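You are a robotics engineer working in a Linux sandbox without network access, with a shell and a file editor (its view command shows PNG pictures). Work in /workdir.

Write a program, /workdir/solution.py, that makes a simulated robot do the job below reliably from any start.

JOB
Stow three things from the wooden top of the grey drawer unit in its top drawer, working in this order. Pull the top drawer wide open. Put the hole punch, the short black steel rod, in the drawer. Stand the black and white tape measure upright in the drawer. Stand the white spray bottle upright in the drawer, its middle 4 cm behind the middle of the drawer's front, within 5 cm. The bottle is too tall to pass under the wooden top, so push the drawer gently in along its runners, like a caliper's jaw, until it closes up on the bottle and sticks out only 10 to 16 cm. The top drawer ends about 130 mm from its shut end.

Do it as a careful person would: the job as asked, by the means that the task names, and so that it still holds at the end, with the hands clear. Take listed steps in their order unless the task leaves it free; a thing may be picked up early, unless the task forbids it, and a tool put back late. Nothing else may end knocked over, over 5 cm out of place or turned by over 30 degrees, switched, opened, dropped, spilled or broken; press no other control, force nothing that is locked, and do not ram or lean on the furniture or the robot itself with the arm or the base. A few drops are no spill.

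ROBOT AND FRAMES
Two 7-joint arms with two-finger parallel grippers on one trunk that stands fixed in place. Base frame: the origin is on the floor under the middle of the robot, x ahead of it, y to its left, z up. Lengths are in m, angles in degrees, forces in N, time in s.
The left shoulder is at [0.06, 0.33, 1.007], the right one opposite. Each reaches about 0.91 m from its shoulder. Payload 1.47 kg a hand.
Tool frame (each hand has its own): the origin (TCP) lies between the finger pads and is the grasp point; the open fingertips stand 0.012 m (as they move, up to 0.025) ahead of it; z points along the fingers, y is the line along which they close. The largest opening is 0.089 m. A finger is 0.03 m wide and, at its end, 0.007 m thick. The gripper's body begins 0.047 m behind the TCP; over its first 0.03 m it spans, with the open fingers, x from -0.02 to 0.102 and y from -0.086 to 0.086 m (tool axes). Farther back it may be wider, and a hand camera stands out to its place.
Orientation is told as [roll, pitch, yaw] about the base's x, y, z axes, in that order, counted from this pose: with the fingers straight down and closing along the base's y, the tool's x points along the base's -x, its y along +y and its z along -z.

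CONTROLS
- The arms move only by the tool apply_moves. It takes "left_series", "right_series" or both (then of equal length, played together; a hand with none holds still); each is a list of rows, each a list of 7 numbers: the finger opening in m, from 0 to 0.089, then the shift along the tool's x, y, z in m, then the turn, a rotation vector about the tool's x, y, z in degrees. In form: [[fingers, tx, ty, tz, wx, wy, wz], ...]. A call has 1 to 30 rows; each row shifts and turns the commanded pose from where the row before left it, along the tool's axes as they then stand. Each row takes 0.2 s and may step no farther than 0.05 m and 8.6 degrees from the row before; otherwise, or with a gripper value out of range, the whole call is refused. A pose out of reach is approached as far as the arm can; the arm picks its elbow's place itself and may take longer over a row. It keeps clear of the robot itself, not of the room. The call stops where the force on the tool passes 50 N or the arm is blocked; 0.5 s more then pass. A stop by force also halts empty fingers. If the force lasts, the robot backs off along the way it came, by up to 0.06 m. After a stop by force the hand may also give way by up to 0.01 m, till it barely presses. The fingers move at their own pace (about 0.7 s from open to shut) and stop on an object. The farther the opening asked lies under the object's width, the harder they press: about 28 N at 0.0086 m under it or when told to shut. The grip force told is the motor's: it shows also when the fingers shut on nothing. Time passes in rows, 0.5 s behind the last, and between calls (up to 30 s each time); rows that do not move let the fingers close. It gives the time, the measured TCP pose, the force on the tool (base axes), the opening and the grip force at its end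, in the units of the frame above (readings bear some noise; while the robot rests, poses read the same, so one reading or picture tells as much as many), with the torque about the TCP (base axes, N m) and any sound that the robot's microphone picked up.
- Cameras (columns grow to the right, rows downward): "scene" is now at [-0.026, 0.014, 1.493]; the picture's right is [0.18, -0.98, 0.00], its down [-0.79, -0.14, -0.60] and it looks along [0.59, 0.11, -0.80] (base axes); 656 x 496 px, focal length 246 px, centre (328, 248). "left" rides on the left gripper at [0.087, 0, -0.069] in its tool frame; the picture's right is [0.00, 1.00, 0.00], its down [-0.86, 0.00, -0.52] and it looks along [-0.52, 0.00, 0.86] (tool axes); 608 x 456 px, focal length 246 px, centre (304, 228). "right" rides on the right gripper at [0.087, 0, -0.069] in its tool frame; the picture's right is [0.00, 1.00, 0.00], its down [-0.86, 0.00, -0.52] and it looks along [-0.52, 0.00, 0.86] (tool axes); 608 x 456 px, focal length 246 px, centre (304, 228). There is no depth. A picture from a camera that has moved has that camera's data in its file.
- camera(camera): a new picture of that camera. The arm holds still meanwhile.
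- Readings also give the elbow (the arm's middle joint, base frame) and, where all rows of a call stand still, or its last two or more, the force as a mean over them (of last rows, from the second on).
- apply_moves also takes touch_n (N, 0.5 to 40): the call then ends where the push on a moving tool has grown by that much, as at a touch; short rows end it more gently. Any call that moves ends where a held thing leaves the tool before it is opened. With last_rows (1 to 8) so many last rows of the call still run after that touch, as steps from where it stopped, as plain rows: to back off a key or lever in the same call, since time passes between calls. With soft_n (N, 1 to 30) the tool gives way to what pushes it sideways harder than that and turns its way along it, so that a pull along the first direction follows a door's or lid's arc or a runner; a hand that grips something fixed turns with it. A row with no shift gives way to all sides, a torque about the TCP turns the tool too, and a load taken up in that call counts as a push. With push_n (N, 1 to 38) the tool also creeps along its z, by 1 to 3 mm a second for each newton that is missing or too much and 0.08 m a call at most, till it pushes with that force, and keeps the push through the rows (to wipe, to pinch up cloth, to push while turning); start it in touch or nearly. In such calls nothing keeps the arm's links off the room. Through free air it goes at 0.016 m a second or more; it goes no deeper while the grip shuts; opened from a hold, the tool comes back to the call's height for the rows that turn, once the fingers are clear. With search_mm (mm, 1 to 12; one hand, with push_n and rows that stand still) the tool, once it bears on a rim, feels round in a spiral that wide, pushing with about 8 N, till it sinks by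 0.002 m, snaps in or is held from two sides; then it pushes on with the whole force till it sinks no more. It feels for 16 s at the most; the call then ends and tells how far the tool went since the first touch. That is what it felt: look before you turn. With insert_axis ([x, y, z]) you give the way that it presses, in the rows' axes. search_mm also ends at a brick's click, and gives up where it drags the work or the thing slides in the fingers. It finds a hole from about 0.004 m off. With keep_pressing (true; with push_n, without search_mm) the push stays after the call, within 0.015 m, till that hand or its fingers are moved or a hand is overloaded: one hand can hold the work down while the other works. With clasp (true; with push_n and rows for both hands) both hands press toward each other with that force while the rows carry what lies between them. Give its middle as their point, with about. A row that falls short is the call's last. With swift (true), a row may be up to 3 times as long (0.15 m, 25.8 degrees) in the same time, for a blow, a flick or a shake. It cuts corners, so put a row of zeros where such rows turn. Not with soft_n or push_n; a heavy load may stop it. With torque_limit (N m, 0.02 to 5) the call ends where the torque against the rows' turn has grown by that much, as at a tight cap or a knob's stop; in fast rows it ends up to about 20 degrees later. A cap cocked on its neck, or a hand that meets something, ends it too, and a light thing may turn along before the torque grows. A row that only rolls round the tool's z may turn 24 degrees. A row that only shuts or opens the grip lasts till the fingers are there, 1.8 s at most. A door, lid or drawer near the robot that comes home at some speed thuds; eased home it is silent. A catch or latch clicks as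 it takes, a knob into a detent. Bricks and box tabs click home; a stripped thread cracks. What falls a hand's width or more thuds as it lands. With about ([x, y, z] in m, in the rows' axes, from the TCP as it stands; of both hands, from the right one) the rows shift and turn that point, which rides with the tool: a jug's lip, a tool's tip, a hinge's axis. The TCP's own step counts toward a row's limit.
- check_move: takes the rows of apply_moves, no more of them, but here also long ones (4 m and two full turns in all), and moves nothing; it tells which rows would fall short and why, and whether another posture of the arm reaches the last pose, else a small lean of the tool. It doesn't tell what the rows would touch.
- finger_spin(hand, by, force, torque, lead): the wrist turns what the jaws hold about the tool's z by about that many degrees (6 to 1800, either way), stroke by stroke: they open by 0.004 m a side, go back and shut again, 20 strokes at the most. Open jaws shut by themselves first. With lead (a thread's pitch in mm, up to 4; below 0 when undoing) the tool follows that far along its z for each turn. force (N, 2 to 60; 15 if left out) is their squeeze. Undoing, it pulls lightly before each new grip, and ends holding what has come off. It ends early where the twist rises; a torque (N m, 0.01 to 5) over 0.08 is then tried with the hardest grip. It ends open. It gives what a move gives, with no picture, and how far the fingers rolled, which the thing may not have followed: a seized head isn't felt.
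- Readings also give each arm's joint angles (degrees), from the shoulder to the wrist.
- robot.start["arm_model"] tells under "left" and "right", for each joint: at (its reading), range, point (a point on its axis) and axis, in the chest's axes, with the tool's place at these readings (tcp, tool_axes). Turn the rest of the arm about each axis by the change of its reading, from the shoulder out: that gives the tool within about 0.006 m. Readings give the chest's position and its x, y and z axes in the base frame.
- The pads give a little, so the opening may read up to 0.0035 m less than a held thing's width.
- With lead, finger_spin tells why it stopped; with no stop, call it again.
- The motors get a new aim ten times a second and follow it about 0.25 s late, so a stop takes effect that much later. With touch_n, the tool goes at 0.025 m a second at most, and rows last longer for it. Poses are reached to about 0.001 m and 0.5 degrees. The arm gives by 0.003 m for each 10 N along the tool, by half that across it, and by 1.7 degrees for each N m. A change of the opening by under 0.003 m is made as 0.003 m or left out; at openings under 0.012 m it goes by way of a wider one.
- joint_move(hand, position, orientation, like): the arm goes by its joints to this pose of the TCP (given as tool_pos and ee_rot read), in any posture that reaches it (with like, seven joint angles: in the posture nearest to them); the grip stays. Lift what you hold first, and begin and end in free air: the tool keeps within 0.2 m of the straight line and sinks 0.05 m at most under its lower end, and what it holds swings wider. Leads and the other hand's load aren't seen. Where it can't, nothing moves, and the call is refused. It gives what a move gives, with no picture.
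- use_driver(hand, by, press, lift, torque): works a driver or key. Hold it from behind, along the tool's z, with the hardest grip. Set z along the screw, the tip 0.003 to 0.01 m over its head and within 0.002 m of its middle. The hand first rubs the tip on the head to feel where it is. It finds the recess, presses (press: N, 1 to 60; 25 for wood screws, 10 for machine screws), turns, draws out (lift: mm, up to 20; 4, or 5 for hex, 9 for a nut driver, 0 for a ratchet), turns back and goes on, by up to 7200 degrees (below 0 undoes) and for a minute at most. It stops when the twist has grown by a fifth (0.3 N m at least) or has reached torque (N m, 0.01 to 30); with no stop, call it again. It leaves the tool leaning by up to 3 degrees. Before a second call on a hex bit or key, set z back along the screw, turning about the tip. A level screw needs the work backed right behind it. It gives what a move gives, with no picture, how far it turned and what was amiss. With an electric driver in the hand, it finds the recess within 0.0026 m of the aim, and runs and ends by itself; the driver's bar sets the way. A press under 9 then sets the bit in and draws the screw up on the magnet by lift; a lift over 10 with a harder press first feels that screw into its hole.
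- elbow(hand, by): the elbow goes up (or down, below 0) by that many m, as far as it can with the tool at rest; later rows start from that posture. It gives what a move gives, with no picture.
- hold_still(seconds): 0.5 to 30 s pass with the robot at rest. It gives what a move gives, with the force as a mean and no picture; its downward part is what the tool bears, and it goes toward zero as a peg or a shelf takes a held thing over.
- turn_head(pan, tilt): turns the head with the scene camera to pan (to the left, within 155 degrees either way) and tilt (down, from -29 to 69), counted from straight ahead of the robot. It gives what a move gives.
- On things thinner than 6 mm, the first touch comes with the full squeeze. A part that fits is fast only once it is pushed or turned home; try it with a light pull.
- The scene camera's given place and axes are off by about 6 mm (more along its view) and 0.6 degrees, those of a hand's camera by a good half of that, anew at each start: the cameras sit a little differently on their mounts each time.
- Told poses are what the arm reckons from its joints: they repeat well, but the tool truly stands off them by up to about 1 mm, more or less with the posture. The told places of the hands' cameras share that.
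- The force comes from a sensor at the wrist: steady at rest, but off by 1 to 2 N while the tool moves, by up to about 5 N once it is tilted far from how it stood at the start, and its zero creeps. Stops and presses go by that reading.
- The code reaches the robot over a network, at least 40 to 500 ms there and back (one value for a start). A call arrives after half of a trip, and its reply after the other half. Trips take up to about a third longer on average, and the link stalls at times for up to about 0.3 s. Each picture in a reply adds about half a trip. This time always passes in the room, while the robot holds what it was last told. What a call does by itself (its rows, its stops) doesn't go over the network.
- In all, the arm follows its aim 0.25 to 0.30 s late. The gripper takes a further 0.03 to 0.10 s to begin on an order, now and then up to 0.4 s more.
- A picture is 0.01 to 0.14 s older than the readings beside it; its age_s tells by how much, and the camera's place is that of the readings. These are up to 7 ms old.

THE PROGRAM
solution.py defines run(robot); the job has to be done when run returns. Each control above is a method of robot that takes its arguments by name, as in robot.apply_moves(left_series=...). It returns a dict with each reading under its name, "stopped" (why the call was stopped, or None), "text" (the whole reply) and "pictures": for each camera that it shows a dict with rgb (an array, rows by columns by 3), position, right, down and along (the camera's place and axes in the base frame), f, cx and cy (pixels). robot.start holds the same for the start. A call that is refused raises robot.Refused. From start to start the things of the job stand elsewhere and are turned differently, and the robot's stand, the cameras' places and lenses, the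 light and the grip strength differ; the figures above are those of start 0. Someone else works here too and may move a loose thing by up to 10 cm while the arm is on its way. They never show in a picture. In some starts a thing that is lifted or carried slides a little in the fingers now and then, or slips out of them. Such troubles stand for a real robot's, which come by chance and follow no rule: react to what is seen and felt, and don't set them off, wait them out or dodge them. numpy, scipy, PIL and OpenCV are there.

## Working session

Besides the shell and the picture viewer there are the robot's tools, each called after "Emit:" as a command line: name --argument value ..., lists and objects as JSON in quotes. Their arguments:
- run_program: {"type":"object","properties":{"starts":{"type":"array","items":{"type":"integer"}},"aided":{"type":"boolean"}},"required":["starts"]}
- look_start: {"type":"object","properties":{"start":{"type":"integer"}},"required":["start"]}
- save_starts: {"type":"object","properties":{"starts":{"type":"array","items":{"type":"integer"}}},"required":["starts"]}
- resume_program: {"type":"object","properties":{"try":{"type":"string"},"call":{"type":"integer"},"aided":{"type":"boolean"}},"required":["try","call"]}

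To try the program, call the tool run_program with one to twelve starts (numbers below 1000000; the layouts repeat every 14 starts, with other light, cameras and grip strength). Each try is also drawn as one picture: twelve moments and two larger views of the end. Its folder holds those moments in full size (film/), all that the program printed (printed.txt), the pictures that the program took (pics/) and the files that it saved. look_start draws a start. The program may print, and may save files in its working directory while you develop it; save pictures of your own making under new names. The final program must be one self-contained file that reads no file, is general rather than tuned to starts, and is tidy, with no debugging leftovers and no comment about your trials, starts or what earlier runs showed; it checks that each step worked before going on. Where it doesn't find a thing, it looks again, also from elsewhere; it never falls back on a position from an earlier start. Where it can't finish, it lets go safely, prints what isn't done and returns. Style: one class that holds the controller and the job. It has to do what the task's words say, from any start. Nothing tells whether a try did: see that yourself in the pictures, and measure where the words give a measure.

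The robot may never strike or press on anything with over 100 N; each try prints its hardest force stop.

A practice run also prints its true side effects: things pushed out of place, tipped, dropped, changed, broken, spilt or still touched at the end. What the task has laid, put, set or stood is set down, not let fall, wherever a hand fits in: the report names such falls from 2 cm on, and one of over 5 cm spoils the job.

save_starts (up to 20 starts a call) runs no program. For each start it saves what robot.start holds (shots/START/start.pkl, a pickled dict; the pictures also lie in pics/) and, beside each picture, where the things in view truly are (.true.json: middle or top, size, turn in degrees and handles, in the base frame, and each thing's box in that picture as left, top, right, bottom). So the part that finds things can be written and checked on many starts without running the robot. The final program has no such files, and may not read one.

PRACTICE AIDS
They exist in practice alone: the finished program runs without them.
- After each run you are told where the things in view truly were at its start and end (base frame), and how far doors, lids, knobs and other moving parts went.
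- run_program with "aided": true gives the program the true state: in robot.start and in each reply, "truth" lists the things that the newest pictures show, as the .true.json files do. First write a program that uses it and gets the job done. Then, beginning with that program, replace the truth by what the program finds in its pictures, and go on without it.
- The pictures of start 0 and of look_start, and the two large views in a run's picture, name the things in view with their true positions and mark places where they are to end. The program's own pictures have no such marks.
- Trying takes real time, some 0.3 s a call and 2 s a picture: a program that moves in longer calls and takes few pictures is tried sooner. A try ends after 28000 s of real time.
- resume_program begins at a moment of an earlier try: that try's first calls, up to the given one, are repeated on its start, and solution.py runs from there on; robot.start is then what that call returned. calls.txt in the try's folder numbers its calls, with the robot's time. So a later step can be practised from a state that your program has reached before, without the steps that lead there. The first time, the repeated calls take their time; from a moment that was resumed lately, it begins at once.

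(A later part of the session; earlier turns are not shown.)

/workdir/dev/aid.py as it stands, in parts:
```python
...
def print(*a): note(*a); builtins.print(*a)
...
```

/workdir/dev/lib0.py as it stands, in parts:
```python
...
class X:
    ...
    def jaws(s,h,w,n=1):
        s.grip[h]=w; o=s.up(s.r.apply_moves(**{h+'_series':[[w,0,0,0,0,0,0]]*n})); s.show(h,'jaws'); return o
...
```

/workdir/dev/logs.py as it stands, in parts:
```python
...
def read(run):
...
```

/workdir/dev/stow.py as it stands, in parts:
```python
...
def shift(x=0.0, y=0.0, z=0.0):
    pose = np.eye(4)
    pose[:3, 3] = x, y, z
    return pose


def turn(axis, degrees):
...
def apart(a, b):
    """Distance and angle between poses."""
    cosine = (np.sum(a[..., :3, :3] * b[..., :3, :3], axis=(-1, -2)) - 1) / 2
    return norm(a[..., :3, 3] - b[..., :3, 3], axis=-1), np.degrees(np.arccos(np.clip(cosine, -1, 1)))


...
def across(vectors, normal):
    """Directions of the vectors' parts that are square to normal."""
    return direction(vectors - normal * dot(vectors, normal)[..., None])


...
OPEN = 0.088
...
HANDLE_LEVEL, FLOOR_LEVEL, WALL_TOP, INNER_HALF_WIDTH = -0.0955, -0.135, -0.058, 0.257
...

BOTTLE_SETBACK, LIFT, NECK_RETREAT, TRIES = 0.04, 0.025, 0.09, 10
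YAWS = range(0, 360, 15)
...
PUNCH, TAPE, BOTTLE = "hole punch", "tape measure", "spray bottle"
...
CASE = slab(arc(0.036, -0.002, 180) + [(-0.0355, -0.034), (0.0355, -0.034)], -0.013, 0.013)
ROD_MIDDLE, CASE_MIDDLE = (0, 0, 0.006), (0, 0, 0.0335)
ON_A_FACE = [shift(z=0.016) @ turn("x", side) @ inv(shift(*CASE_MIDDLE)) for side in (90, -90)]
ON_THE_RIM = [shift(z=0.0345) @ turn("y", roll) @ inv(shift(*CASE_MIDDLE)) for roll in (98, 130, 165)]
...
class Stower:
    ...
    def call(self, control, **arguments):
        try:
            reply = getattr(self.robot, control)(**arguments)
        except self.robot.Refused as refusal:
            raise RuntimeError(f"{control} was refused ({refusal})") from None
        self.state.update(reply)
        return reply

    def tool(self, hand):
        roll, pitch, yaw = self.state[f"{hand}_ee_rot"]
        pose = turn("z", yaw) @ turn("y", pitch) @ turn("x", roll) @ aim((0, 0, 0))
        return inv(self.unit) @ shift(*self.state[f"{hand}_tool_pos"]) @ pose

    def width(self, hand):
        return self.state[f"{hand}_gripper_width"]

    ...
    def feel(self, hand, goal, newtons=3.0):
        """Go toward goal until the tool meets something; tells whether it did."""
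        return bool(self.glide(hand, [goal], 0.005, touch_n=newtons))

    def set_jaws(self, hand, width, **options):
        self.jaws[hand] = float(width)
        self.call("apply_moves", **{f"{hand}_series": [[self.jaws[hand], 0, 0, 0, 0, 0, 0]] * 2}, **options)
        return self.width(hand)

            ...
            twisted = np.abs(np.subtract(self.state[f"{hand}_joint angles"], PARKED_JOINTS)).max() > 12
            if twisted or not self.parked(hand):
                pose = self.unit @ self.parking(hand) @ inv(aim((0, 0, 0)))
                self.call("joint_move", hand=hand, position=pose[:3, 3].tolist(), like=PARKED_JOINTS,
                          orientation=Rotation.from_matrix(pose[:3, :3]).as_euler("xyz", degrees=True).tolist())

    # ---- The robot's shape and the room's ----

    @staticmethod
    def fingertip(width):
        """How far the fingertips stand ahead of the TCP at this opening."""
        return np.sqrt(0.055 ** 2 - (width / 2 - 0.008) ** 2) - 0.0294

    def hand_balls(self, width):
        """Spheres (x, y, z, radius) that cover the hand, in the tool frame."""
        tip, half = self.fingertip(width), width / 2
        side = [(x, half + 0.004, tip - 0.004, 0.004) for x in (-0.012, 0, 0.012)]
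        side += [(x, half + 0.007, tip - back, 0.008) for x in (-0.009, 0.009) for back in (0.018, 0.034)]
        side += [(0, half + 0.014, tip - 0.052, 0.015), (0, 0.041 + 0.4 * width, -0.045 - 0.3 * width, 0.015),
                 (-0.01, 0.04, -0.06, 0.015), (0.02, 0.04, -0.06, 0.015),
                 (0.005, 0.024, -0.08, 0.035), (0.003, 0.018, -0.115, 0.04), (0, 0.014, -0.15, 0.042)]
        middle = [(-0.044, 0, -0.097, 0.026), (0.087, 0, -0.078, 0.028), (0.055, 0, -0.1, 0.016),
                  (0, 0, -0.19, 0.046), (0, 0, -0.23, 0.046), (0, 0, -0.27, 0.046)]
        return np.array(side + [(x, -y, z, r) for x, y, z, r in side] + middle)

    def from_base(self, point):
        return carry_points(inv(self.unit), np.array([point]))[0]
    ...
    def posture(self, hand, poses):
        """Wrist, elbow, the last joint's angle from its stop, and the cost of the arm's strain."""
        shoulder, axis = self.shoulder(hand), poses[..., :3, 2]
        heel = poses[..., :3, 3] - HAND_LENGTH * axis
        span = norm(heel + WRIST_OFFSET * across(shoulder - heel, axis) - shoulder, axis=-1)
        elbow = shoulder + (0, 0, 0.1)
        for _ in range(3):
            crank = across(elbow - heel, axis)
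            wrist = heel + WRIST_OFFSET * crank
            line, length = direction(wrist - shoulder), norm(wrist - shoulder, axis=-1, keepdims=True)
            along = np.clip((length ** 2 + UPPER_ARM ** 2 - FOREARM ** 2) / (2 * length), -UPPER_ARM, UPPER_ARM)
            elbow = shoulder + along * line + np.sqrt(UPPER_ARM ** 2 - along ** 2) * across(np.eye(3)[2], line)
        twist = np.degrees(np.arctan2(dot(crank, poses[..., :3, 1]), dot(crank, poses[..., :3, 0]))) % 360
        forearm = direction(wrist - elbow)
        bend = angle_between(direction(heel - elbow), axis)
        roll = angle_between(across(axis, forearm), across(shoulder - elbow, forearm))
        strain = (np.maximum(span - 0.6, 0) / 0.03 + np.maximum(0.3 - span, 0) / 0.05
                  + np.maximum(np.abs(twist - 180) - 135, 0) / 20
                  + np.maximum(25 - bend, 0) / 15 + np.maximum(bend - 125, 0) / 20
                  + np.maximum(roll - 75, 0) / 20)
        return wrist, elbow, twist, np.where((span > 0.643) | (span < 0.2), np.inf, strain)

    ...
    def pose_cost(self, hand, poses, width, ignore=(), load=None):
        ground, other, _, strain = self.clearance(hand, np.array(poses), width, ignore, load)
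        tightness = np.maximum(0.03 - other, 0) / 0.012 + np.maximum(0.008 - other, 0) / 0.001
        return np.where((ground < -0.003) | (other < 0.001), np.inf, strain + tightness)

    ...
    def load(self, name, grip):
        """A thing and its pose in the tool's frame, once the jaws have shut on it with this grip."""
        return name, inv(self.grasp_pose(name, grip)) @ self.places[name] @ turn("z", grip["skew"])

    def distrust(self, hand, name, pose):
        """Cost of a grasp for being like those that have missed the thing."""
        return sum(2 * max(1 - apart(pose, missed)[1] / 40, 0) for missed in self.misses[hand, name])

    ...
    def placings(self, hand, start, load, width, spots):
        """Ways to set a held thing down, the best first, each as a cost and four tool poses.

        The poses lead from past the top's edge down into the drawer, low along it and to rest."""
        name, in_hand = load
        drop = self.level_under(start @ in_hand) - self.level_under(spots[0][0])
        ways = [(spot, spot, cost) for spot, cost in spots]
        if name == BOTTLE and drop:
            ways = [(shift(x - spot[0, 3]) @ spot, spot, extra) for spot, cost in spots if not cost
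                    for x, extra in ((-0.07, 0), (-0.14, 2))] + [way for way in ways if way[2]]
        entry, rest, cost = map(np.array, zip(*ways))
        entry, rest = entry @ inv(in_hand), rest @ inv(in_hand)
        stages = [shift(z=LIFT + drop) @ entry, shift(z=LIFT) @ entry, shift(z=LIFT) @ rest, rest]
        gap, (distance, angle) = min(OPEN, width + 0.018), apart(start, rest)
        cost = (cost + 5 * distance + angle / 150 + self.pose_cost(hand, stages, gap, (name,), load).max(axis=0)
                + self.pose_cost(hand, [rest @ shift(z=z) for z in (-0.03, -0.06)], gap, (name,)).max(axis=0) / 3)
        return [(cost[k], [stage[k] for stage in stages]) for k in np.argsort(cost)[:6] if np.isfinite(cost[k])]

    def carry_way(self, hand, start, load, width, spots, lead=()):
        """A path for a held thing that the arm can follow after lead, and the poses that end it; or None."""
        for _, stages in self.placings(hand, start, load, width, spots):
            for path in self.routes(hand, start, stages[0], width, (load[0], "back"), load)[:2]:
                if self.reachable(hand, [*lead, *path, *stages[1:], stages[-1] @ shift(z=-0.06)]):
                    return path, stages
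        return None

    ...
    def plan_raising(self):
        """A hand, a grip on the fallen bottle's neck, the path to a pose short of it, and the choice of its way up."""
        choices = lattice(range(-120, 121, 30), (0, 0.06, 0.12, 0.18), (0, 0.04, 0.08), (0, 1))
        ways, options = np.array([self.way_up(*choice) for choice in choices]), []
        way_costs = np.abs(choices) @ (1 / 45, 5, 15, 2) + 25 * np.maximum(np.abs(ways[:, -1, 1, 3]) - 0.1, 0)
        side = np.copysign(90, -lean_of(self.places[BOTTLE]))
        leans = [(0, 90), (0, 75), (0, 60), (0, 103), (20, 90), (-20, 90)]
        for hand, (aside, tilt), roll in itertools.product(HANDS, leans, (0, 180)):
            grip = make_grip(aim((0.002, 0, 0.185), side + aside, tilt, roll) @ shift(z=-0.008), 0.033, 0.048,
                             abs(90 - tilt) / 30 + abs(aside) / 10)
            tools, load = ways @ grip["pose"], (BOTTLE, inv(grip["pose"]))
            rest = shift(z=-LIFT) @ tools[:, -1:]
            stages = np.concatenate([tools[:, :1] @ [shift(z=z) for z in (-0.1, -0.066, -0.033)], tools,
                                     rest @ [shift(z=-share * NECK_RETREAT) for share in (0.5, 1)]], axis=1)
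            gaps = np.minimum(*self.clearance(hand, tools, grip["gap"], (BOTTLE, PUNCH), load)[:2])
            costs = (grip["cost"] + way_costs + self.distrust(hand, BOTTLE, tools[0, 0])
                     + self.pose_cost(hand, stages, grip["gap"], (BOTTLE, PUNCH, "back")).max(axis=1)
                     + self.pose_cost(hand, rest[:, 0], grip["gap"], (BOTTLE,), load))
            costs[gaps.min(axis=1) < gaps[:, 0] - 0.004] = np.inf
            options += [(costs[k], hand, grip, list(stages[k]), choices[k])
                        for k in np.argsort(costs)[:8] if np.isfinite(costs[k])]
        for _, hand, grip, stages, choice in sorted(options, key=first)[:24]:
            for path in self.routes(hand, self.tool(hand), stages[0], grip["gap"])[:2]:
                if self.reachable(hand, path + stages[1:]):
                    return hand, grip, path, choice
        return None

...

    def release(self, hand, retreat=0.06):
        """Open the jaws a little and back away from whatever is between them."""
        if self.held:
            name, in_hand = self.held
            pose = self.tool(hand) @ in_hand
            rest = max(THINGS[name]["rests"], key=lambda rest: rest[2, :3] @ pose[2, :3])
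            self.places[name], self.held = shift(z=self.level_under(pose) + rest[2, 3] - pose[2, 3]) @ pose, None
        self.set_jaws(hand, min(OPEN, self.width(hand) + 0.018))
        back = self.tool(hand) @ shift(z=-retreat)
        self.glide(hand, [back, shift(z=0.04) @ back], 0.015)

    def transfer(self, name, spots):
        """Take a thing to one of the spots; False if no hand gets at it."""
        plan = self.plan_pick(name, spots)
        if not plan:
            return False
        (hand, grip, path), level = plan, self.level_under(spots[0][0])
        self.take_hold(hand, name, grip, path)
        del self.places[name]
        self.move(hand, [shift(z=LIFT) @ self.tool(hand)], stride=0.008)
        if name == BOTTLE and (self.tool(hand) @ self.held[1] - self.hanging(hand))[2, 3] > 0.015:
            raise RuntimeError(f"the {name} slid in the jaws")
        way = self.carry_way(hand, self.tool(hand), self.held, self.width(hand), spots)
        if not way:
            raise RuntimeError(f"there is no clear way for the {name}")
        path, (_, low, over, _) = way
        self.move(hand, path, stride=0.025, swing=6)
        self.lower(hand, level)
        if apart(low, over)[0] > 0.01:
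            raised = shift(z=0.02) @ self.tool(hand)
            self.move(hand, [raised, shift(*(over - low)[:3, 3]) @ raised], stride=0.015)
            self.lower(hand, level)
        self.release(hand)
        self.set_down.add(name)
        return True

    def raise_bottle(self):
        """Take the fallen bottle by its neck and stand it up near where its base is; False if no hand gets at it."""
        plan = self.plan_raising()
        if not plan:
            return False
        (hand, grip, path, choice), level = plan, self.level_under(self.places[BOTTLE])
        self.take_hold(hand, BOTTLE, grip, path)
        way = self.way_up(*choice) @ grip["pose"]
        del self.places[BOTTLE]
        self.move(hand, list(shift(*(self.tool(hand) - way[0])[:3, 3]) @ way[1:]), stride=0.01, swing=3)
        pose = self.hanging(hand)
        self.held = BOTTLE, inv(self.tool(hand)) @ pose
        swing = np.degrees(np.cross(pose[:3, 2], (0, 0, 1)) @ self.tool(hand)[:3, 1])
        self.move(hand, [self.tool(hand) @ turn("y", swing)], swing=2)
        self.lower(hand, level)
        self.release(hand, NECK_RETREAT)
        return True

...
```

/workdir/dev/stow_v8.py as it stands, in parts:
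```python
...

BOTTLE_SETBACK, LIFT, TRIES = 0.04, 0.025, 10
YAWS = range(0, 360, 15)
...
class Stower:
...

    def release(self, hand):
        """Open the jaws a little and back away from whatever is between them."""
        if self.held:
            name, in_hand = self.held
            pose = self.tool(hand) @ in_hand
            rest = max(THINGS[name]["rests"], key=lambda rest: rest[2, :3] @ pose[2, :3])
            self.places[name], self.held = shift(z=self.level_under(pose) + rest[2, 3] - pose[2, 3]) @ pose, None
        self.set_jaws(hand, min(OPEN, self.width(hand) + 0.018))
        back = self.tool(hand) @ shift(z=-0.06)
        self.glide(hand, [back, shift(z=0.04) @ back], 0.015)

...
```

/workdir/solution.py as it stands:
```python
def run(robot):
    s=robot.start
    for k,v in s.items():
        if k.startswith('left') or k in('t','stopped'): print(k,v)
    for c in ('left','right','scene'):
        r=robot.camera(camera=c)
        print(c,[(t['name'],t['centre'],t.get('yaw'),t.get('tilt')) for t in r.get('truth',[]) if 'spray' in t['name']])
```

View /workdir/dev/m324.png

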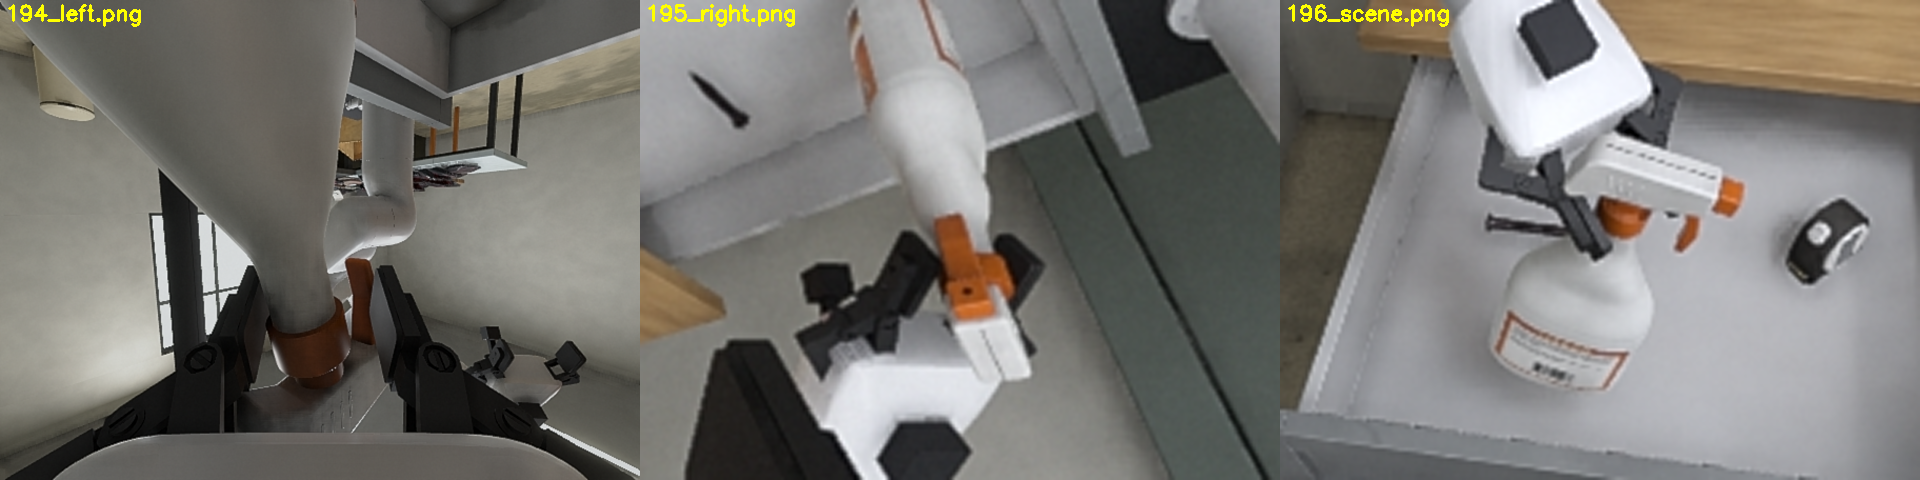

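```bash
cd /workdir/dev; python - <<'E'
s=open('stow.py').read()
def rep(old,new):
    global s
    assert s.count(old)==1,(s.count(old),old); s=s.replace(old,new)
rep("BOTTLE_SETBACK, LIFT, NECK_RETREAT, TRIES = 0.04, 0.025, 0.09, 10","BOTTLE_SETBACK, LIFT, TRIES = 0.04, 0.025, 10")
rep('''ROD_MIDDLE, CASE_MIDDLE = (0, 0, 0.006), (0, 0, 0.0335)
''','''ROD_MIDDLE, CASE_MIDDLE, UNDER_HEAD = (0, 0, 0.006), (0, 0, 0.0335), 0.236
''')
rep('''    def distrust(self, hand, name, pose):
''','''    @staticmethod
    def retreat(load, share=1.0):
        """The tool's shift away from a load that it has set down, or a share of it.

        It is back along the fingers, but level and longer from under the bottle's head, which they would hook."""
        if load and load[0] == BOTTLE and inv(load[1])[2, 3] < UNDER_HEAD:
            return shift(*-0.09 * share * across(np.eye(3)[2], load[1][:3, 2]))
        return shift(z=-0.06 * share)

    def distrust(self, hand, name, pose):
''')
rep('''        gap, (distance, angle) = min(OPEN, width + 0.018), apart(start, rest)
''','''        leaving = [rest @ self.retreat(load, share) for share in (0.5, 1)]
        gap, (distance, angle) = min(OPEN, width + 0.018), apart(start, rest)
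''')
rep('''                + self.pose_cost(hand, [rest @ shift(z=z) for z in (-0.03, -0.06)], gap, (name,)).max(axis=0) / 3)
''','''                + self.pose_cost(hand, leaving, gap, (name,)).max(axis=0) / 3)
''')
rep("stages[-1] @ shift(z=-0.06)])","stages[-1] @ self.retreat(load)])")
rep("rest @ [shift(z=-share * NECK_RETREAT) for share in (0.5, 1)]], axis=1)","rest @ [self.retreat(load, share) for share in (0.5, 1)]], axis=1)")
rep('''    def release(self, hand, retreat=0.06):
        """Open the jaws a little and back away from whatever is between them."""
        if self.held:
''','''    def release(self, hand):
        """Open the jaws a little and back away from what is between them; at a snag, ease off and open them wide."""
        retreat = self.retreat(self.held)
        if self.held:
''')
rep('''        back = self.tool(hand) @ shift(z=-retreat)
        self.glide(hand, [back, shift(z=0.04) @ back], 0.015)
''','''        for _ in range(3):
            back = self.tool(hand) @ retreat
            if not self.glide(hand, [back, shift(z=0.04) @ back], 0.005, touch_n=3):
                return
            self.feel(hand, shift(z=-0.015) @ self.tool(hand))
            self.set_jaws(hand, OPEN)
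        raise RuntimeError(f"the {hand} hand does not come free")
''')
rep("self.release(hand, NECK_RETREAT)","self.release(hand)")
open('stow.py','w').write(s)
E
awk 'length>120' stow.py | wc -l
cat > probe3.py <<'E'

class P(Logged):
    def show(s,tag):
        r=s.call('camera',camera='scene')
        print(tag,s.state['left_tool_pos'],s.state['left_force'],s.width('left'),[(t['centre'],t.get('yaw'),t.get('tilt')) for t in r.get('truth',[]) if t['name']==BOTTLE])
    def glide(s,*a,**k):
        r=super().glide(*a,**k); s.show('glide %s'%(r and r[:20])); return r
def run(robot):
    s=P(robot); s.unit=shift(0.5398,-0.0025,0.895); s.jaws['left']=0.0; s.opening=0.394
    s.show('start'); s.call('camera',camera='left')
    T=s.tool('left'); B=shift(*T[:2,3],FLOOR_LEVEL)@turn('z',87)
    s.held=BOTTLE,inv(T)@B
    if OLD: s.retreat=lambda load: shift(z=-0.06)
    s.release('left')
E
(cat stow.py aid.py; echo "OLD=False"; cat probe3.py) > ../solution.py
```

```text
0
```

Emit:
resume_program --try "040_start324" --call 158 --aided true

```text
start 324: the program ran to its end; ended at 289 s after 10 calls; force stops 0; side effects: none; picture: runs/042_start324/film.png
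truly, at the start (base frame, m): top drawer middle [0.775, 0.0, 0.779], slid to 0.0 (shut 0.0, open 0.475); hole punch middle [0.648, -0.003, 0.901], turned 180.0 degrees; tape measure middle [0.792, -0.072, 0.928], turned 158.0 degrees; spray bottle middle [0.716, 0.136, 1.03], turned -93.0 degrees; spray bottle trigger middle [0.718, 0.173, 1.12], turned to -0.0 degrees (shut 0.0, open 20.0)
truly, at the end (base frame, m): top drawer middle [0.382, 0.0, 0.779], slid to 0.3934 (shut 0.0, open 0.475); hole punch middle [0.431, 0.128, 0.766], turned 177.0 degrees; top drawer inside top [0.448, 0.0, 0.76], turned -90.0 degrees; tape measure middle [0.439, -0.141, 0.794], turned 135.0 degrees; spray bottle middle [0.253, 0.004, 0.895], turned 85.0 degrees; spray bottle trigger middle [0.25, -0.032, 0.986], turned to -0.0 degrees (shut 0.0, open 20.0)
truly, parts that move: top drawer slides from 0 (shut) to 475 (open) mm: 0 at the start, 0 to 393.4 on the way, 393.4 at the end; spray bottle trigger turns from 0 (shut) to 20 (open) degrees: -0 at the start, -0 to -0 on the way, -0 at the end; second drawer slides from 0 (shut) to 475 (open) mm: 0 at the start, 0 to 0 on the way, 0 at the end; third drawer slides from 0 (shut) to 475 (open) mm: 0 at the start, 0 to 0 on the way, 0 at the end
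start [0.2502, 0.001, 0.9653] [1.6, -0.1, -5.3] 0.032 [([0.248, -0.003, 0.897], 85.0, 4)]
glide stopped in row 4 (le [0.259, 0.0088, 0.9643] [0.9, 0.2, -1.5] 0.05 [([0.253, 0.004, 0.895], 85.0, 0)]
glide None [0.2593, 0.0089, 0.9499] [1.1, -0.4, 0.1] 0.0496 [([0.253, 0.004, 0.895], 85.0, 0)]
glide None [0.3289, 0.0669, 0.9892] [0.8, -0.6, -0.3] 0.0876 [([0.253, 0.004, 0.895], 85.0, 0)]
```

```bash
cd /workdir/dev; ls; wc -l stow.py; cat sm.sh; cat ver.py; ls ../runs | tail -20
```

```text
aid.py
c1.py
cands.pkl
cands2.pkl
d1.py
d2.py
d3.py
drop.py
droptape.py
e1.py
e2.py
e3.py
e4.py
e5.py
f1.py
f2.py
fake.py
g1.py
i1.py
lib0.py
logs.py
m202.png
m324.png
mkres.py
mont.py
p1.py
p2.py
probe.py
probe2.py
probe3.py
pv.py
q1.py
q2.py
q3.py
q4.py
q5.py
q6.py
r1.py
res1.py
s1.py
s2.py
s3.py
s4.py
s5.py
s6.py
s7.py
sh.py
sm.sh
stow.py
stow_v1.py
stow_v2.py
stow_v3.py
stow_v4.py
stow_v5.py
stow_v6.py
stow_v7.py
stow_v8.py
stow_v9.py
t1.py
t10.py
t11.py
t12.py
t13.py
t14.py
t15.py
t16.py
t17.py
t2.py
t3.py
t4.py
t5.py
t6.py
t7.py
t8.py
t9.py
tape_eps.pkl
td.py
u1.py
u2.py
u3.py
v1.py
v2.py
v3.py
v4.py
v5.py
v6.py
ver.png
ver.py
vz.py
1387 stow.py
#!/bin/bash
# summary of runs
for d in $(ls -d ../runs/$1_* | sort -V); do echo "== $d"; grep -E "Trouble|MOVED|BAD|RAISE|Not done|Traceback|Error|heard|None cpu" $d/log.txt | cut -c1-${2:-200} | head -${3:-14}; done
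import sys,glob,json,cv2,numpy as np,os
tiles=[]
for d in sorted(glob.glob(f'../runs/{sys.argv[1]}_*')):
    sc=sorted(glob.glob(d+'/pics/*_scene.png'))
    f=sc[-2]; j=json.load(open(f[:-4]+'.json')); im=cv2.imread(f)
    p=np.array([0.38,-0.04,0.8])-j['position']; z=p@j['along']; u=int(j['cx']+j['f']*(p@j['right'])/z); v=int(j['cy']+j['f']*(p@j['down'])/z)
    im=cv2.copyMakeBorder(im,100,100,100,100,0)[v+100-115:v+100+85,u+100-125:u+100+125]
    im=cv2.resize(im,None,fx=2,fy=2,interpolation=cv2.INTER_CUBIC); cv2.putText(im,d.split('_')[-1]+' '+os.path.basename(f),(5,20),0,0.6,(0,255,255),2); tiles.append(im)
while len(tiles)%4: tiles.append(0*tiles[0])
cv2.imwrite('ver.png',np.vstack([np.hstack(tiles[i:i+4]) for i in range(0,len(tiles),4)]))
039_start314
039_start315
039_start316
039_start317
039_start318
039_start319
040_start320
040_start321
040_start322
040_start323
040_start324
040_start325
040_start326
040_start327
040_start328
040_start329
040_start330
040_start331
041_start324
042_start324
```

```bash
cd /workdir/dev; sed -n 1,420p stow.py
```

```text
"""Stow a hole punch, a tape measure and a spray bottle in the top drawer of a drawer unit.

Things are found by drawing simple models of them into the pictures and moving each model till its colours fit.
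Moves are planned against boxes and balls that bound the furniture, the things and the arms. After every step
the robot looks again and takes up the first step that does not hold.

Poses are 4 x 4 matrices in the frame of the unit: its origin is the middle of the wooden top's upper front edge,
x points into the unit, y to the left and z up. Lengths are in m, angles in degrees, forces in N.
"""
import collections
import functools
import itertools

import cv2
import numpy as np
from numpy.linalg import inv, norm
from scipy.spatial.transform import Rotation


# ---- Geometry ----

def shift(x=0.0, y=0.0, z=0.0):
    pose = np.eye(4)
    pose[:3, 3] = x, y, z
    return pose


def turn(axis, degrees):
    i, j = {"x": (1, 2), "y": (2, 0), "z": (0, 1)}[axis]
    pose = np.eye(4)
    pose[i, i] = pose[j, j] = np.cos(np.radians(degrees))
    pose[j, i] = np.sin(np.radians(degrees))
    pose[i, j] = -pose[j, i]
    return pose


def aim(position, heading=0.0, tilt=0.0, roll=0.0):
    """Tool pose whose fingers lean by tilt from straight down toward heading."""
    down = np.diag([-1.0, 1.0, -1.0, 1.0])
    return shift(*position) @ turn("z", heading) @ turn("y", -tilt) @ down @ turn("z", roll)


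def carry_points(poses, points):
    return points @ np.swapaxes(poses[..., :3, :3], -1, -2) + poses[..., None, :3, 3]


def apart(a, b):
    """Distance and angle between poses."""
    cosine = (np.sum(a[..., :3, :3] * b[..., :3, :3], axis=(-1, -2)) - 1) / 2
    return norm(a[..., :3, 3] - b[..., :3, 3], axis=-1), np.degrees(np.arccos(np.clip(cosine, -1, 1)))


def direction(vectors):
    return vectors / np.maximum(norm(vectors, axis=-1, keepdims=True), 1e-9)


def dot(a, b):
    return np.sum(a * b, axis=-1)


def across(vectors, normal):
    """Directions of the vectors' parts that are square to normal."""
    return direction(vectors - normal * dot(vectors, normal)[..., None])


def angle_between(a, b):
    return np.degrees(np.arccos(np.clip(dot(a, b), -1, 1)))


def block(low, high, pose=np.eye(4), margin=0.0):
    """Box as its middle's pose and its half sizes."""
    low, high = np.array(low, float), np.array(high, float)
    return pose @ shift(*(low + high) / 2), (high - low) / 2 + margin


def lattice(*axes):
    return np.array(list(itertools.product(*axes)), float)


def rings(*sections):
    """Points round a body whose sections (z, half length, half width) are ovals."""
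    angles = np.linspace(0, 2 * np.pi, 16, endpoint=False)
    return np.array([(a * np.cos(t), b * np.sin(t), z) for z, a, b in sections for t in angles])


def slab(outline, *ys):
    """Points of a plate with this outline (x, z) between the given y."""
    return np.array([(x, y, z) for x, z in outline for y in ys])


def arc(radius, height, degrees):
    return [(radius * np.cos(t), height + radius * np.sin(t)) for t in np.radians(np.arange(0, degrees + 1, 20))]


def ramp(values, low, high):
    return np.clip((values - low) / (high - low), 0, 1)


def square(radius):
    return np.ones((2 * int(radius) + 1,) * 2, np.uint8)


def first(entry):
    return entry[0]


def climb(score, state, moves, rounds):
    """Pattern search: make any move that raises the score, with ever smaller steps."""
    best, size = score(state), 1.0
    for _ in range(60):
        before = best
        for move, sign in itertools.product(moves, (1, -1)):
            trial = move(state, sign * size)
            value = score(trial)
            if value > best:
                best, state = value, trial
        if best == before:
            size /= 2
            if size < 0.5 ** rounds:
                break
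    return best, state


# ---- The robot and the drawer unit ----

HANDS = {"left": 1, "right": -1}
CAMERAS = (*HANDS, "scene")
OPEN = 0.088
CAMERA_PLACE = (0.087, 0, -0.069)
UPPER_ARM, FOREARM, WRIST_OFFSET, HAND_LENGTH = 0.298, 0.351, 0.076, 0.247
STAND_EDGE = 0.16
PARKED_JOINTS = [0, -50, -16, 123, 12, 93, 122]

TOP_HEIGHT, TOP_DEPTH, TOP_HALF_WIDTH, TOP_THICKNESS = 0.9, 0.598, 0.308, 0.021
FRONT_FACE, FRONT_THICKNESS, FRONT_TOP = 0.028, 0.032, -0.029
HANDLE_LEVEL, FLOOR_LEVEL, WALL_TOP, INNER_HALF_WIDTH = -0.0955, -0.135, -0.058, 0.257
TOP_POINTS = lattice(np.linspace(0, TOP_DEPTH, 12), np.linspace(-1, 1, 12) * TOP_HALF_WIDTH, (-TOP_THICKNESS, 0))
WORK_DEPTH, SIDE_WALL = 0.4, 0.74

BOTTLE_SETBACK, LIFT, TRIES = 0.04, 0.025, 10
YAWS = range(0, 360, 15)


# ---- The things ----

PUNCH, TAPE, BOTTLE = "hole punch", "tape measure", "spray bottle"

# What a pixel counts for a part's paint, by what lies behind the part and by what the pixel shows: wood, white,
# black, orange, a thin dark streak, and more light than its neighbours. The margin round a thing is bare, unlike
# that round a shadow.
PAINTS = BLANK, WHITE, BLACK, ORANGE, PRINTED, DISC, MARGIN, STREAK, STREAK_MARGIN = range(9)
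EVIDENCE = {
    "room": {WHITE: (-0.5, 0, -0.3, -0.5, 0, 0), ORANGE: (-1, -1, -1, 3, 0, 0)},
    "top": {WHITE: (-1, 1, 0.3, 0, 0, 0), ORANGE: (-1, -1, -1, 3, 0, 0), PRINTED: (-0.3, 1, 0.7, 1, 0, 0),
            BLACK: (-1, 0.4, 1, -1, 0, -1), DISC: (-0.6, 1, 0.6, 0, 0, 1), MARGIN: (0, -0.4, -0.4, 0, 0, 0),
            STREAK: (-0.2, 0.3, 0, -1, 1.2, 0), STREAK_MARGIN: (0, -0.2, -0.2, 0, -0.5, 0)},
    "drawer": {WHITE: (-0.5, 0, -0.3, 0, 0, 0), ORANGE: (0, -1, -1, 3, 0, 0), PRINTED: (0.6, 0, 0, 1, 0, 0),
               BLACK: (-0.5, -0.35, 0.3, -1, 0, -3), DISC: (0, 0, 0, 0, 0, 1.5), MARGIN: (0, 0, -0.3, 0, 0, 0),
               STREAK: (-1, -0.2, -0.2, -1, 1.2, 0), STREAK_MARGIN: (0, 0, 0, 0, -0.5, 0)},
}


def make_grip(pose, width, gap, cost, skew=0):
    """A way to take a thing: the tool's pose on it, its width there and the opening that goes over it.

    A thing that is taken askew turns to the jaws as they shut."""
    return {"pose": turn("z", skew) @ pose, "width": width, "gap": gap, "cost": cost, "skew": skew}


def on_head(heading, tilt, roll):
    """Tool pose whose fingertips are on the bottle's axis and just clear of its collar."""
    sine, cosine = np.sin(np.radians(tilt)), np.cos(np.radians(tilt))
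    return turn("z", heading) @ aim((-0.015 * sine, 0, 0.2295 + 0.0256 * cosine + 0.015 * sine), 0, tilt, roll)


def tipped(lean):
    """Pose of the bottle when it leans by this angle over a long edge of its base."""
    edge = shift(y=-np.copysign(0.028, lean))
    return edge @ turn("x", lean) @ inv(edge)


def lean_of(pose):
    return np.degrees(np.arctan2(pose[2, 1], pose[2, 2]))


ROD = rings((-0.047, 0.6, 0.6), (-0.03, 1, 1), (0.047, 1, 1))[:, ::-1]
CASE = slab(arc(0.036, -0.002, 180) + [(-0.0355, -0.034), (0.0355, -0.034)], -0.013, 0.013)
ROD_MIDDLE, CASE_MIDDLE, UNDER_HEAD = (0, 0, 0.006), (0, 0, 0.0335), 0.236
ON_A_FACE = [shift(z=0.016) @ turn("x", side) @ inv(shift(*CASE_MIDDLE)) for side in (90, -90)]
ON_THE_RIM = [shift(z=0.0345) @ turn("y", roll) @ inv(shift(*CASE_MIDDLE)) for roll in (98, 130, 165)]

# A thing's frame lies in the middle of its underside, x along its length. "boxes" and "balls" bound it. "rests"
# are the ways it can stand or lie. "parts" and "margin" are painted convex bodies, and "mark" is the paint, middle
# and radius of its most telling part. To count as seen it needs the "least score" (from afar, from close by) and,
# from close by, the "least agreement" (on the top, in the drawer).
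THINGS = {
    PUNCH: {
        "boxes": [((-0.048, -0.008, 0), (0.048, 0.008, 0.015))],
        "balls": [(x, 0, 0.008, 0.008) for x in np.linspace(-0.042, 0.042, 7)],
        "grips": [make_grip(aim(ROD_MIDDLE, heading, tilt, roll), 0.012, 0.042, tilt / 25 + abs(skew) / 10, skew)
                  for heading in (0, 180) for skew in (0, -20, 20)
                  for tilt in range(0, 41, 10) for roll in (0, 180) if tilt or not heading],
        "rests": [np.eye(4)],
        "parts": [(STREAK, ROD * (1, 0.005, 0.005) + ROD_MIDDLE)],
        "margin": [(STREAK_MARGIN, lattice((-0.065, 0.065), (-0.024, 0.024), (0,)) + ROD_MIDDLE),
                   (BLANK, ROD * (1.1, 0.011, 0.011) + ROD_MIDDLE)],
        "mark": (STREAK, ROD_MIDDLE, 0.006),
        "least score": (12, 2.5),
        "least agreement": (0.4, 0.4),
    },
    TAPE: {
        "boxes": [((-0.036, -0.016, 0), (0.036, 0.016, 0.067))],
        "balls": [(x, 0, z, 0.017) for x in (-0.022, 0, 0.022) for z in (0.017, 0.05)],
        "grips": [
            *(make_grip(aim((0, 0, height), heading + side, tilt, roll), width, gap, cost + tilt / 60)
              for heading, height, width, gap, cost in ((0, 0.035, 0.032, 0.077, 0), (90, 0.03, 0.072, OPEN, 1.5))
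              for side in (0, 180) for tilt in range(0, 181, 10) for roll in (0, 180) if tilt or not side),
            *(make_grip(shift(*CASE_MIDDLE) @ turn("x", side) @ aim((0, 0, 0), heading, tilt, roll), 0.067, OPEN,
                        2 + tilt / 60)
              for side in (90, -90) for heading in (0, 180) for tilt in (0, 20, 40) for roll in (0, 180))],
        "rests": [np.eye(4), *ON_A_FACE],
        "parts": [(BLACK, CASE + CASE_MIDDLE), *((DISC, slab(arc(0.027, 0.033, 340), y)) for y in (-0.015, 0.015))],
        "margin": [(MARGIN, CASE * (1.5, 2, 1.5) + CASE_MIDDLE), (BLANK, CASE * (1.15, 1.3, 1.15) + CASE_MIDDLE)],
        "mark": (BLACK, CASE_MIDDLE, 0.02),
        "least score": (22, 3),
        "least agreement": (0.35, 0.25),
    },
    BOTTLE: {
        "boxes": [((-0.055, -0.032, 0), (0.055, 0.032, 0.13)), ((-0.04, -0.027, 0.13), (0.04, 0.027, 0.195)),
                  ((-0.062, -0.019, 0.195), (0.044, 0.019, 0.272))],
        "balls": [*((x, 0, z, 0.029) for x in (-0.025, 0.025) for z in (0.029, 0.07, 0.11)),
                  (0, 0, 0.16, 0.025), (0, 0, 0.2, 0.02), (-0.04, 0, 0.21, 0.012),
                  *((x, 0, 0.25, 0.02) for x in (-0.042, -0.01, 0.024))],
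        "grips": [
            *(make_grip(on_head(heading, tilt, roll), 0.027, 0.072, tilt / 45 + abs(skew) / 12, skew)
              for heading in (0, 180) for skew in (0, -20, 20)
              for tilt in range(0, 81, 10) for roll in (0, 180) if tilt or heading),
            *(make_grip(aim((0, 0, 0.19), 180 + side, tilt, roll) @ shift(z=-0.008), 0.031, 0.076, 4 + abs(side) / 50)
              for side in (0, -25, 25, -50, 50) for tilt in (65, 80, 90) for roll in (0, 180))],
        "rests": [np.eye(4), *(tipped(side * lean) for lean in (90, 82, 75, 67, 58, 47, 30) for side in (1, -1))],
        "parts": [(PRINTED, rings((0.002, 0.051, 0.028), (0.1, 0.052, 0.029))),
                  (WHITE, rings((0.1, 0.052, 0.029), (0.135, 0.038, 0.023))),
                  (WHITE, rings((0.135, 0.038, 0.023), (0.172, 0.014, 0.013))),
                  (WHITE, rings((0.172, 0.013, 0.013), (0.205, 0.013, 0.013))),
                  (ORANGE, rings((0.205, 0.0155, 0.0155), (0.225, 0.0155, 0.0155))),
                  (ORANGE, rings((0.225, 0.01, 0.01), (0.236, 0.01, 0.01))),
                  (WHITE, slab([(-0.044, 0.242), (-0.044, 0.268), (0.03, 0.269), (0.04, 0.24), (0, 0.236)],
                               -0.013, 0.013)),
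                  (ORANGE, lattice((-0.058, -0.044), (-0.009, 0.009), (0.246, 0.264))),
                  (ORANGE, slab([(-0.046, 0.198), (-0.041, 0.198), (-0.028, 0.24), (-0.04, 0.242)], -0.006, 0.006))],
        "margin": [],
        "mark": (ORANGE, (0, 0, 0.22), 0.012),
        "least score": (45, 8),
        "least agreement": (0.55, 0.2),
    },
}


class Stower:
    """The controller and the job."""

    def __init__(self, robot):
        self.robot = robot
        self.state = dict(robot.start)
        self.jaws = {hand: OPEN for hand in HANDS}
        self.unit, self.unit_touched = np.eye(4), False
        self.opening, self.ajar = 0.0, False
        self.places, self.set_down, self.studied = {}, set(), set()
        self.held, self.tare = None, 0.0
        self.tries, self.misses = collections.Counter(), collections.defaultdict(list)
        self.wood_tones = {camera: (0.22, -0.38) for camera in CAMERAS}
        self.offsets = {camera: np.zeros(2) for camera in CAMERAS}

    # ---- Moving the arms ----

    def call(self, control, **arguments):
        try:
            reply = getattr(self.robot, control)(**arguments)
        except self.robot.Refused as refusal:
            raise RuntimeError(f"{control} was refused ({refusal})") from None
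        self.state.update(reply)
        return reply

    def tool(self, hand):
        roll, pitch, yaw = self.state[f"{hand}_ee_rot"]
        pose = turn("z", yaw) @ turn("y", pitch) @ turn("x", roll) @ aim((0, 0, 0))
        return inv(self.unit) @ shift(*self.state[f"{hand}_tool_pos"]) @ pose

    def width(self, hand):
        return self.state[f"{hand}_gripper_width"]

    def weight(self, hand):
        return -self.state[f"{hand}_force"][2]

    def rows(self, hand, path, stride, swing):
        """Rows that take the tool through the poses of path."""
        rows, here = [], self.tool(hand)
        for there in path:
            offset = there[:3, 3] - here[:3, 3]
            rotation = Rotation.from_matrix(here[:3, :3].T @ there[:3, :3]).as_rotvec()
            count = int(max(norm(offset) / stride, np.degrees(norm(rotation)) / swing)) + 1
            for k in range(count):
                axes = here[:3, :3] @ Rotation.from_rotvec(rotation * k / count).as_matrix()
                rows.append([self.jaws[hand], *(axes.T @ offset / count).tolist(),
                             *np.degrees(rotation / count).tolist()])
            here = there
        return rows

    def reachable(self, hand, path):
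        try:
            reply = self.robot.check_move(**{f"{hand}_series": self.rows(hand, path, 1.0, 180)})
        except self.robot.Refused:
            return False
        return "fall short" not in reply["text"]

    def glide(self, hand, path, stride=0.035, swing=8.0, **options):
        """Follow path, raising an elbow that swings out toward the wall; returns why the arm stopped, or None."""
        rows, batch = self.rows(hand, path, stride, swing), 30 if options or self.held else 12
        for begin in range(0, len(rows), batch):
            if begin and self.from_base(self.state[f"{hand}_elbow"])[1] > SIDE_WALL - 0.2:
                self.call("elbow", hand=hand, by=0.15)
            stopped = self.call("apply_moves", **{f"{hand}_series": rows[begin:begin + batch]}, **options)["stopped"]
            if stopped:
                return stopped
        return None

    def move(self, hand, path, **options):
        """Follow path to its end, or raise."""
        stopped = self.glide(hand, path, **options)
        distance, angle = apart(self.tool(hand), path[-1])
        if stopped or distance > 0.012 or angle > 5:
            raise RuntimeError(f"the {hand} hand did not arrive: {(stopped or 'out of reach').split(';')[0]}")

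    def feel(self, hand, goal, newtons=3.0):
        """Go toward goal until the tool meets something; tells whether it did."""
        return bool(self.glide(hand, [goal], 0.005, touch_n=newtons))

    def set_jaws(self, hand, width, **options):
        self.jaws[hand] = float(width)
        self.call("apply_moves", **{f"{hand}_series": [[self.jaws[hand], 0, 0, 0, 0, 0, 0]] * 2}, **options)
        return self.width(hand)

    def travel(self, hand, goal):
        """Go to goal by a clear route; False if there is none."""
        for path in self.routes(hand, self.tool(hand), goal, self.jaws[hand]):
            if self.reachable(hand, path):
                self.move(hand, path)
                return True
        return False

    def parking(self, hand):
        """Pose beside the drawer, out of the head's view, from which the hand's camera sees the top."""
        side = HANDS[hand]
        return inv(self.unit) @ aim((0.3, 0.38 * side, 1.2), -45 * side, 28)

    def parked(self, hand):
        distance, angle = apart(self.tool(hand), self.parking(hand))
        return distance < 0.02 and angle < 8

    def park(self, but=None):
        """Park the hands, except the one named, each in its usual posture."""
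        for hand in HANDS:
            if hand == but or self.parked(hand):
                continue
            self.jaws[hand] = OPEN
            if not self.travel(hand, self.parking(hand)):
                self.feel(hand, shift(z=max(0.02, 0.35 - self.tool(hand)[2, 3])) @ self.tool(hand), 10)
            twisted = np.abs(np.subtract(self.state[f"{hand}_joint angles"], PARKED_JOINTS)).max() > 12
            if twisted or not self.parked(hand):
                pose = self.unit @ self.parking(hand) @ inv(aim((0, 0, 0)))
                self.call("joint_move", hand=hand, position=pose[:3, 3].tolist(), like=PARKED_JOINTS,
                          orientation=Rotation.from_matrix(pose[:3, :3]).as_euler("xyz", degrees=True).tolist())

    # ---- The robot's shape and the room's ----

    @staticmethod
    def fingertip(width):
        """How far the fingertips stand ahead of the TCP at this opening."""
        return np.sqrt(0.055 ** 2 - (width / 2 - 0.008) ** 2) - 0.0294

    def hand_balls(self, width):
        """Spheres (x, y, z, radius) that cover the hand, in the tool frame."""
        tip, half = self.fingertip(width), width / 2
        side = [(x, half + 0.004, tip - 0.004, 0.004) for x in (-0.012, 0, 0.012)]
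        side += [(x, half + 0.007, tip - back, 0.008) for x in (-0.009, 0.009) for back in (0.018, 0.034)]
        side += [(0, half + 0.014, tip - 0.052, 0.015), (0, 0.041 + 0.4 * width, -0.045 - 0.3 * width, 0.015),
                 (-0.01, 0.04, -0.06, 0.015), (0.02, 0.04, -0.06, 0.015),
                 (0.005, 0.024, -0.08, 0.035), (0.003, 0.018, -0.115, 0.04), (0, 0.014, -0.15, 0.042)]
        middle = [(-0.044, 0, -0.097, 0.026), (0.087, 0, -0.078, 0.028), (0.055, 0, -0.1, 0.016),
                  (0, 0, -0.19, 0.046), (0, 0, -0.23, 0.046), (0, 0, -0.27, 0.046)]
        return np.array(side + [(x, -y, z, r) for x, y, z, r in side] + middle)

    def from_base(self, point):
        return carry_points(inv(self.unit), np.array([point]))[0]

    def shoulder(self, hand):
        start = self.robot.start
        return self.from_base(np.add(start["arm_model"][hand]["point"][1], start["chest position"]))

    def posture(self, hand, poses):
        """Wrist, elbow, the last joint's angle from its stop, and the cost of the arm's strain."""
        shoulder, axis = self.shoulder(hand), poses[..., :3, 2]
        heel = poses[..., :3, 3] - HAND_LENGTH * axis
        span = norm(heel + WRIST_OFFSET * across(shoulder - heel, axis) - shoulder, axis=-1)
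        elbow = shoulder + (0, 0, 0.1)
        for _ in range(3):
            crank = across(elbow - heel, axis)
            wrist = heel + WRIST_OFFSET * crank
            line, length = direction(wrist - shoulder), norm(wrist - shoulder, axis=-1, keepdims=True)
            along = np.clip((length ** 2 + UPPER_ARM ** 2 - FOREARM ** 2) / (2 * length), -UPPER_ARM, UPPER_ARM)
            elbow = shoulder + along * line + np.sqrt(UPPER_ARM ** 2 - along ** 2) * across(np.eye(3)[2], line)
        twist = np.degrees(np.arctan2(dot(crank, poses[..., :3, 1]), dot(crank, poses[..., :3, 0]))) % 360
        forearm = direction(wrist - elbow)
        bend = angle_between(direction(heel - elbow), axis)
        roll = angle_between(across(axis, forearm), across(shoulder - elbow, forearm))
        strain = (np.maximum(span - 0.6, 0) / 0.03 + np.maximum(0.3 - span, 0) / 0.05
                  + np.maximum(np.abs(twist - 180) - 135, 0) / 20
                  + np.maximum(25 - bend, 0) / 15 + np.maximum(bend - 125, 0) / 20
                  + np.maximum(roll - 75, 0) / 20)
        return wrist, elbow, twist, np.where((span > 0.643) | (span < 0.2), np.inf, strain)
```

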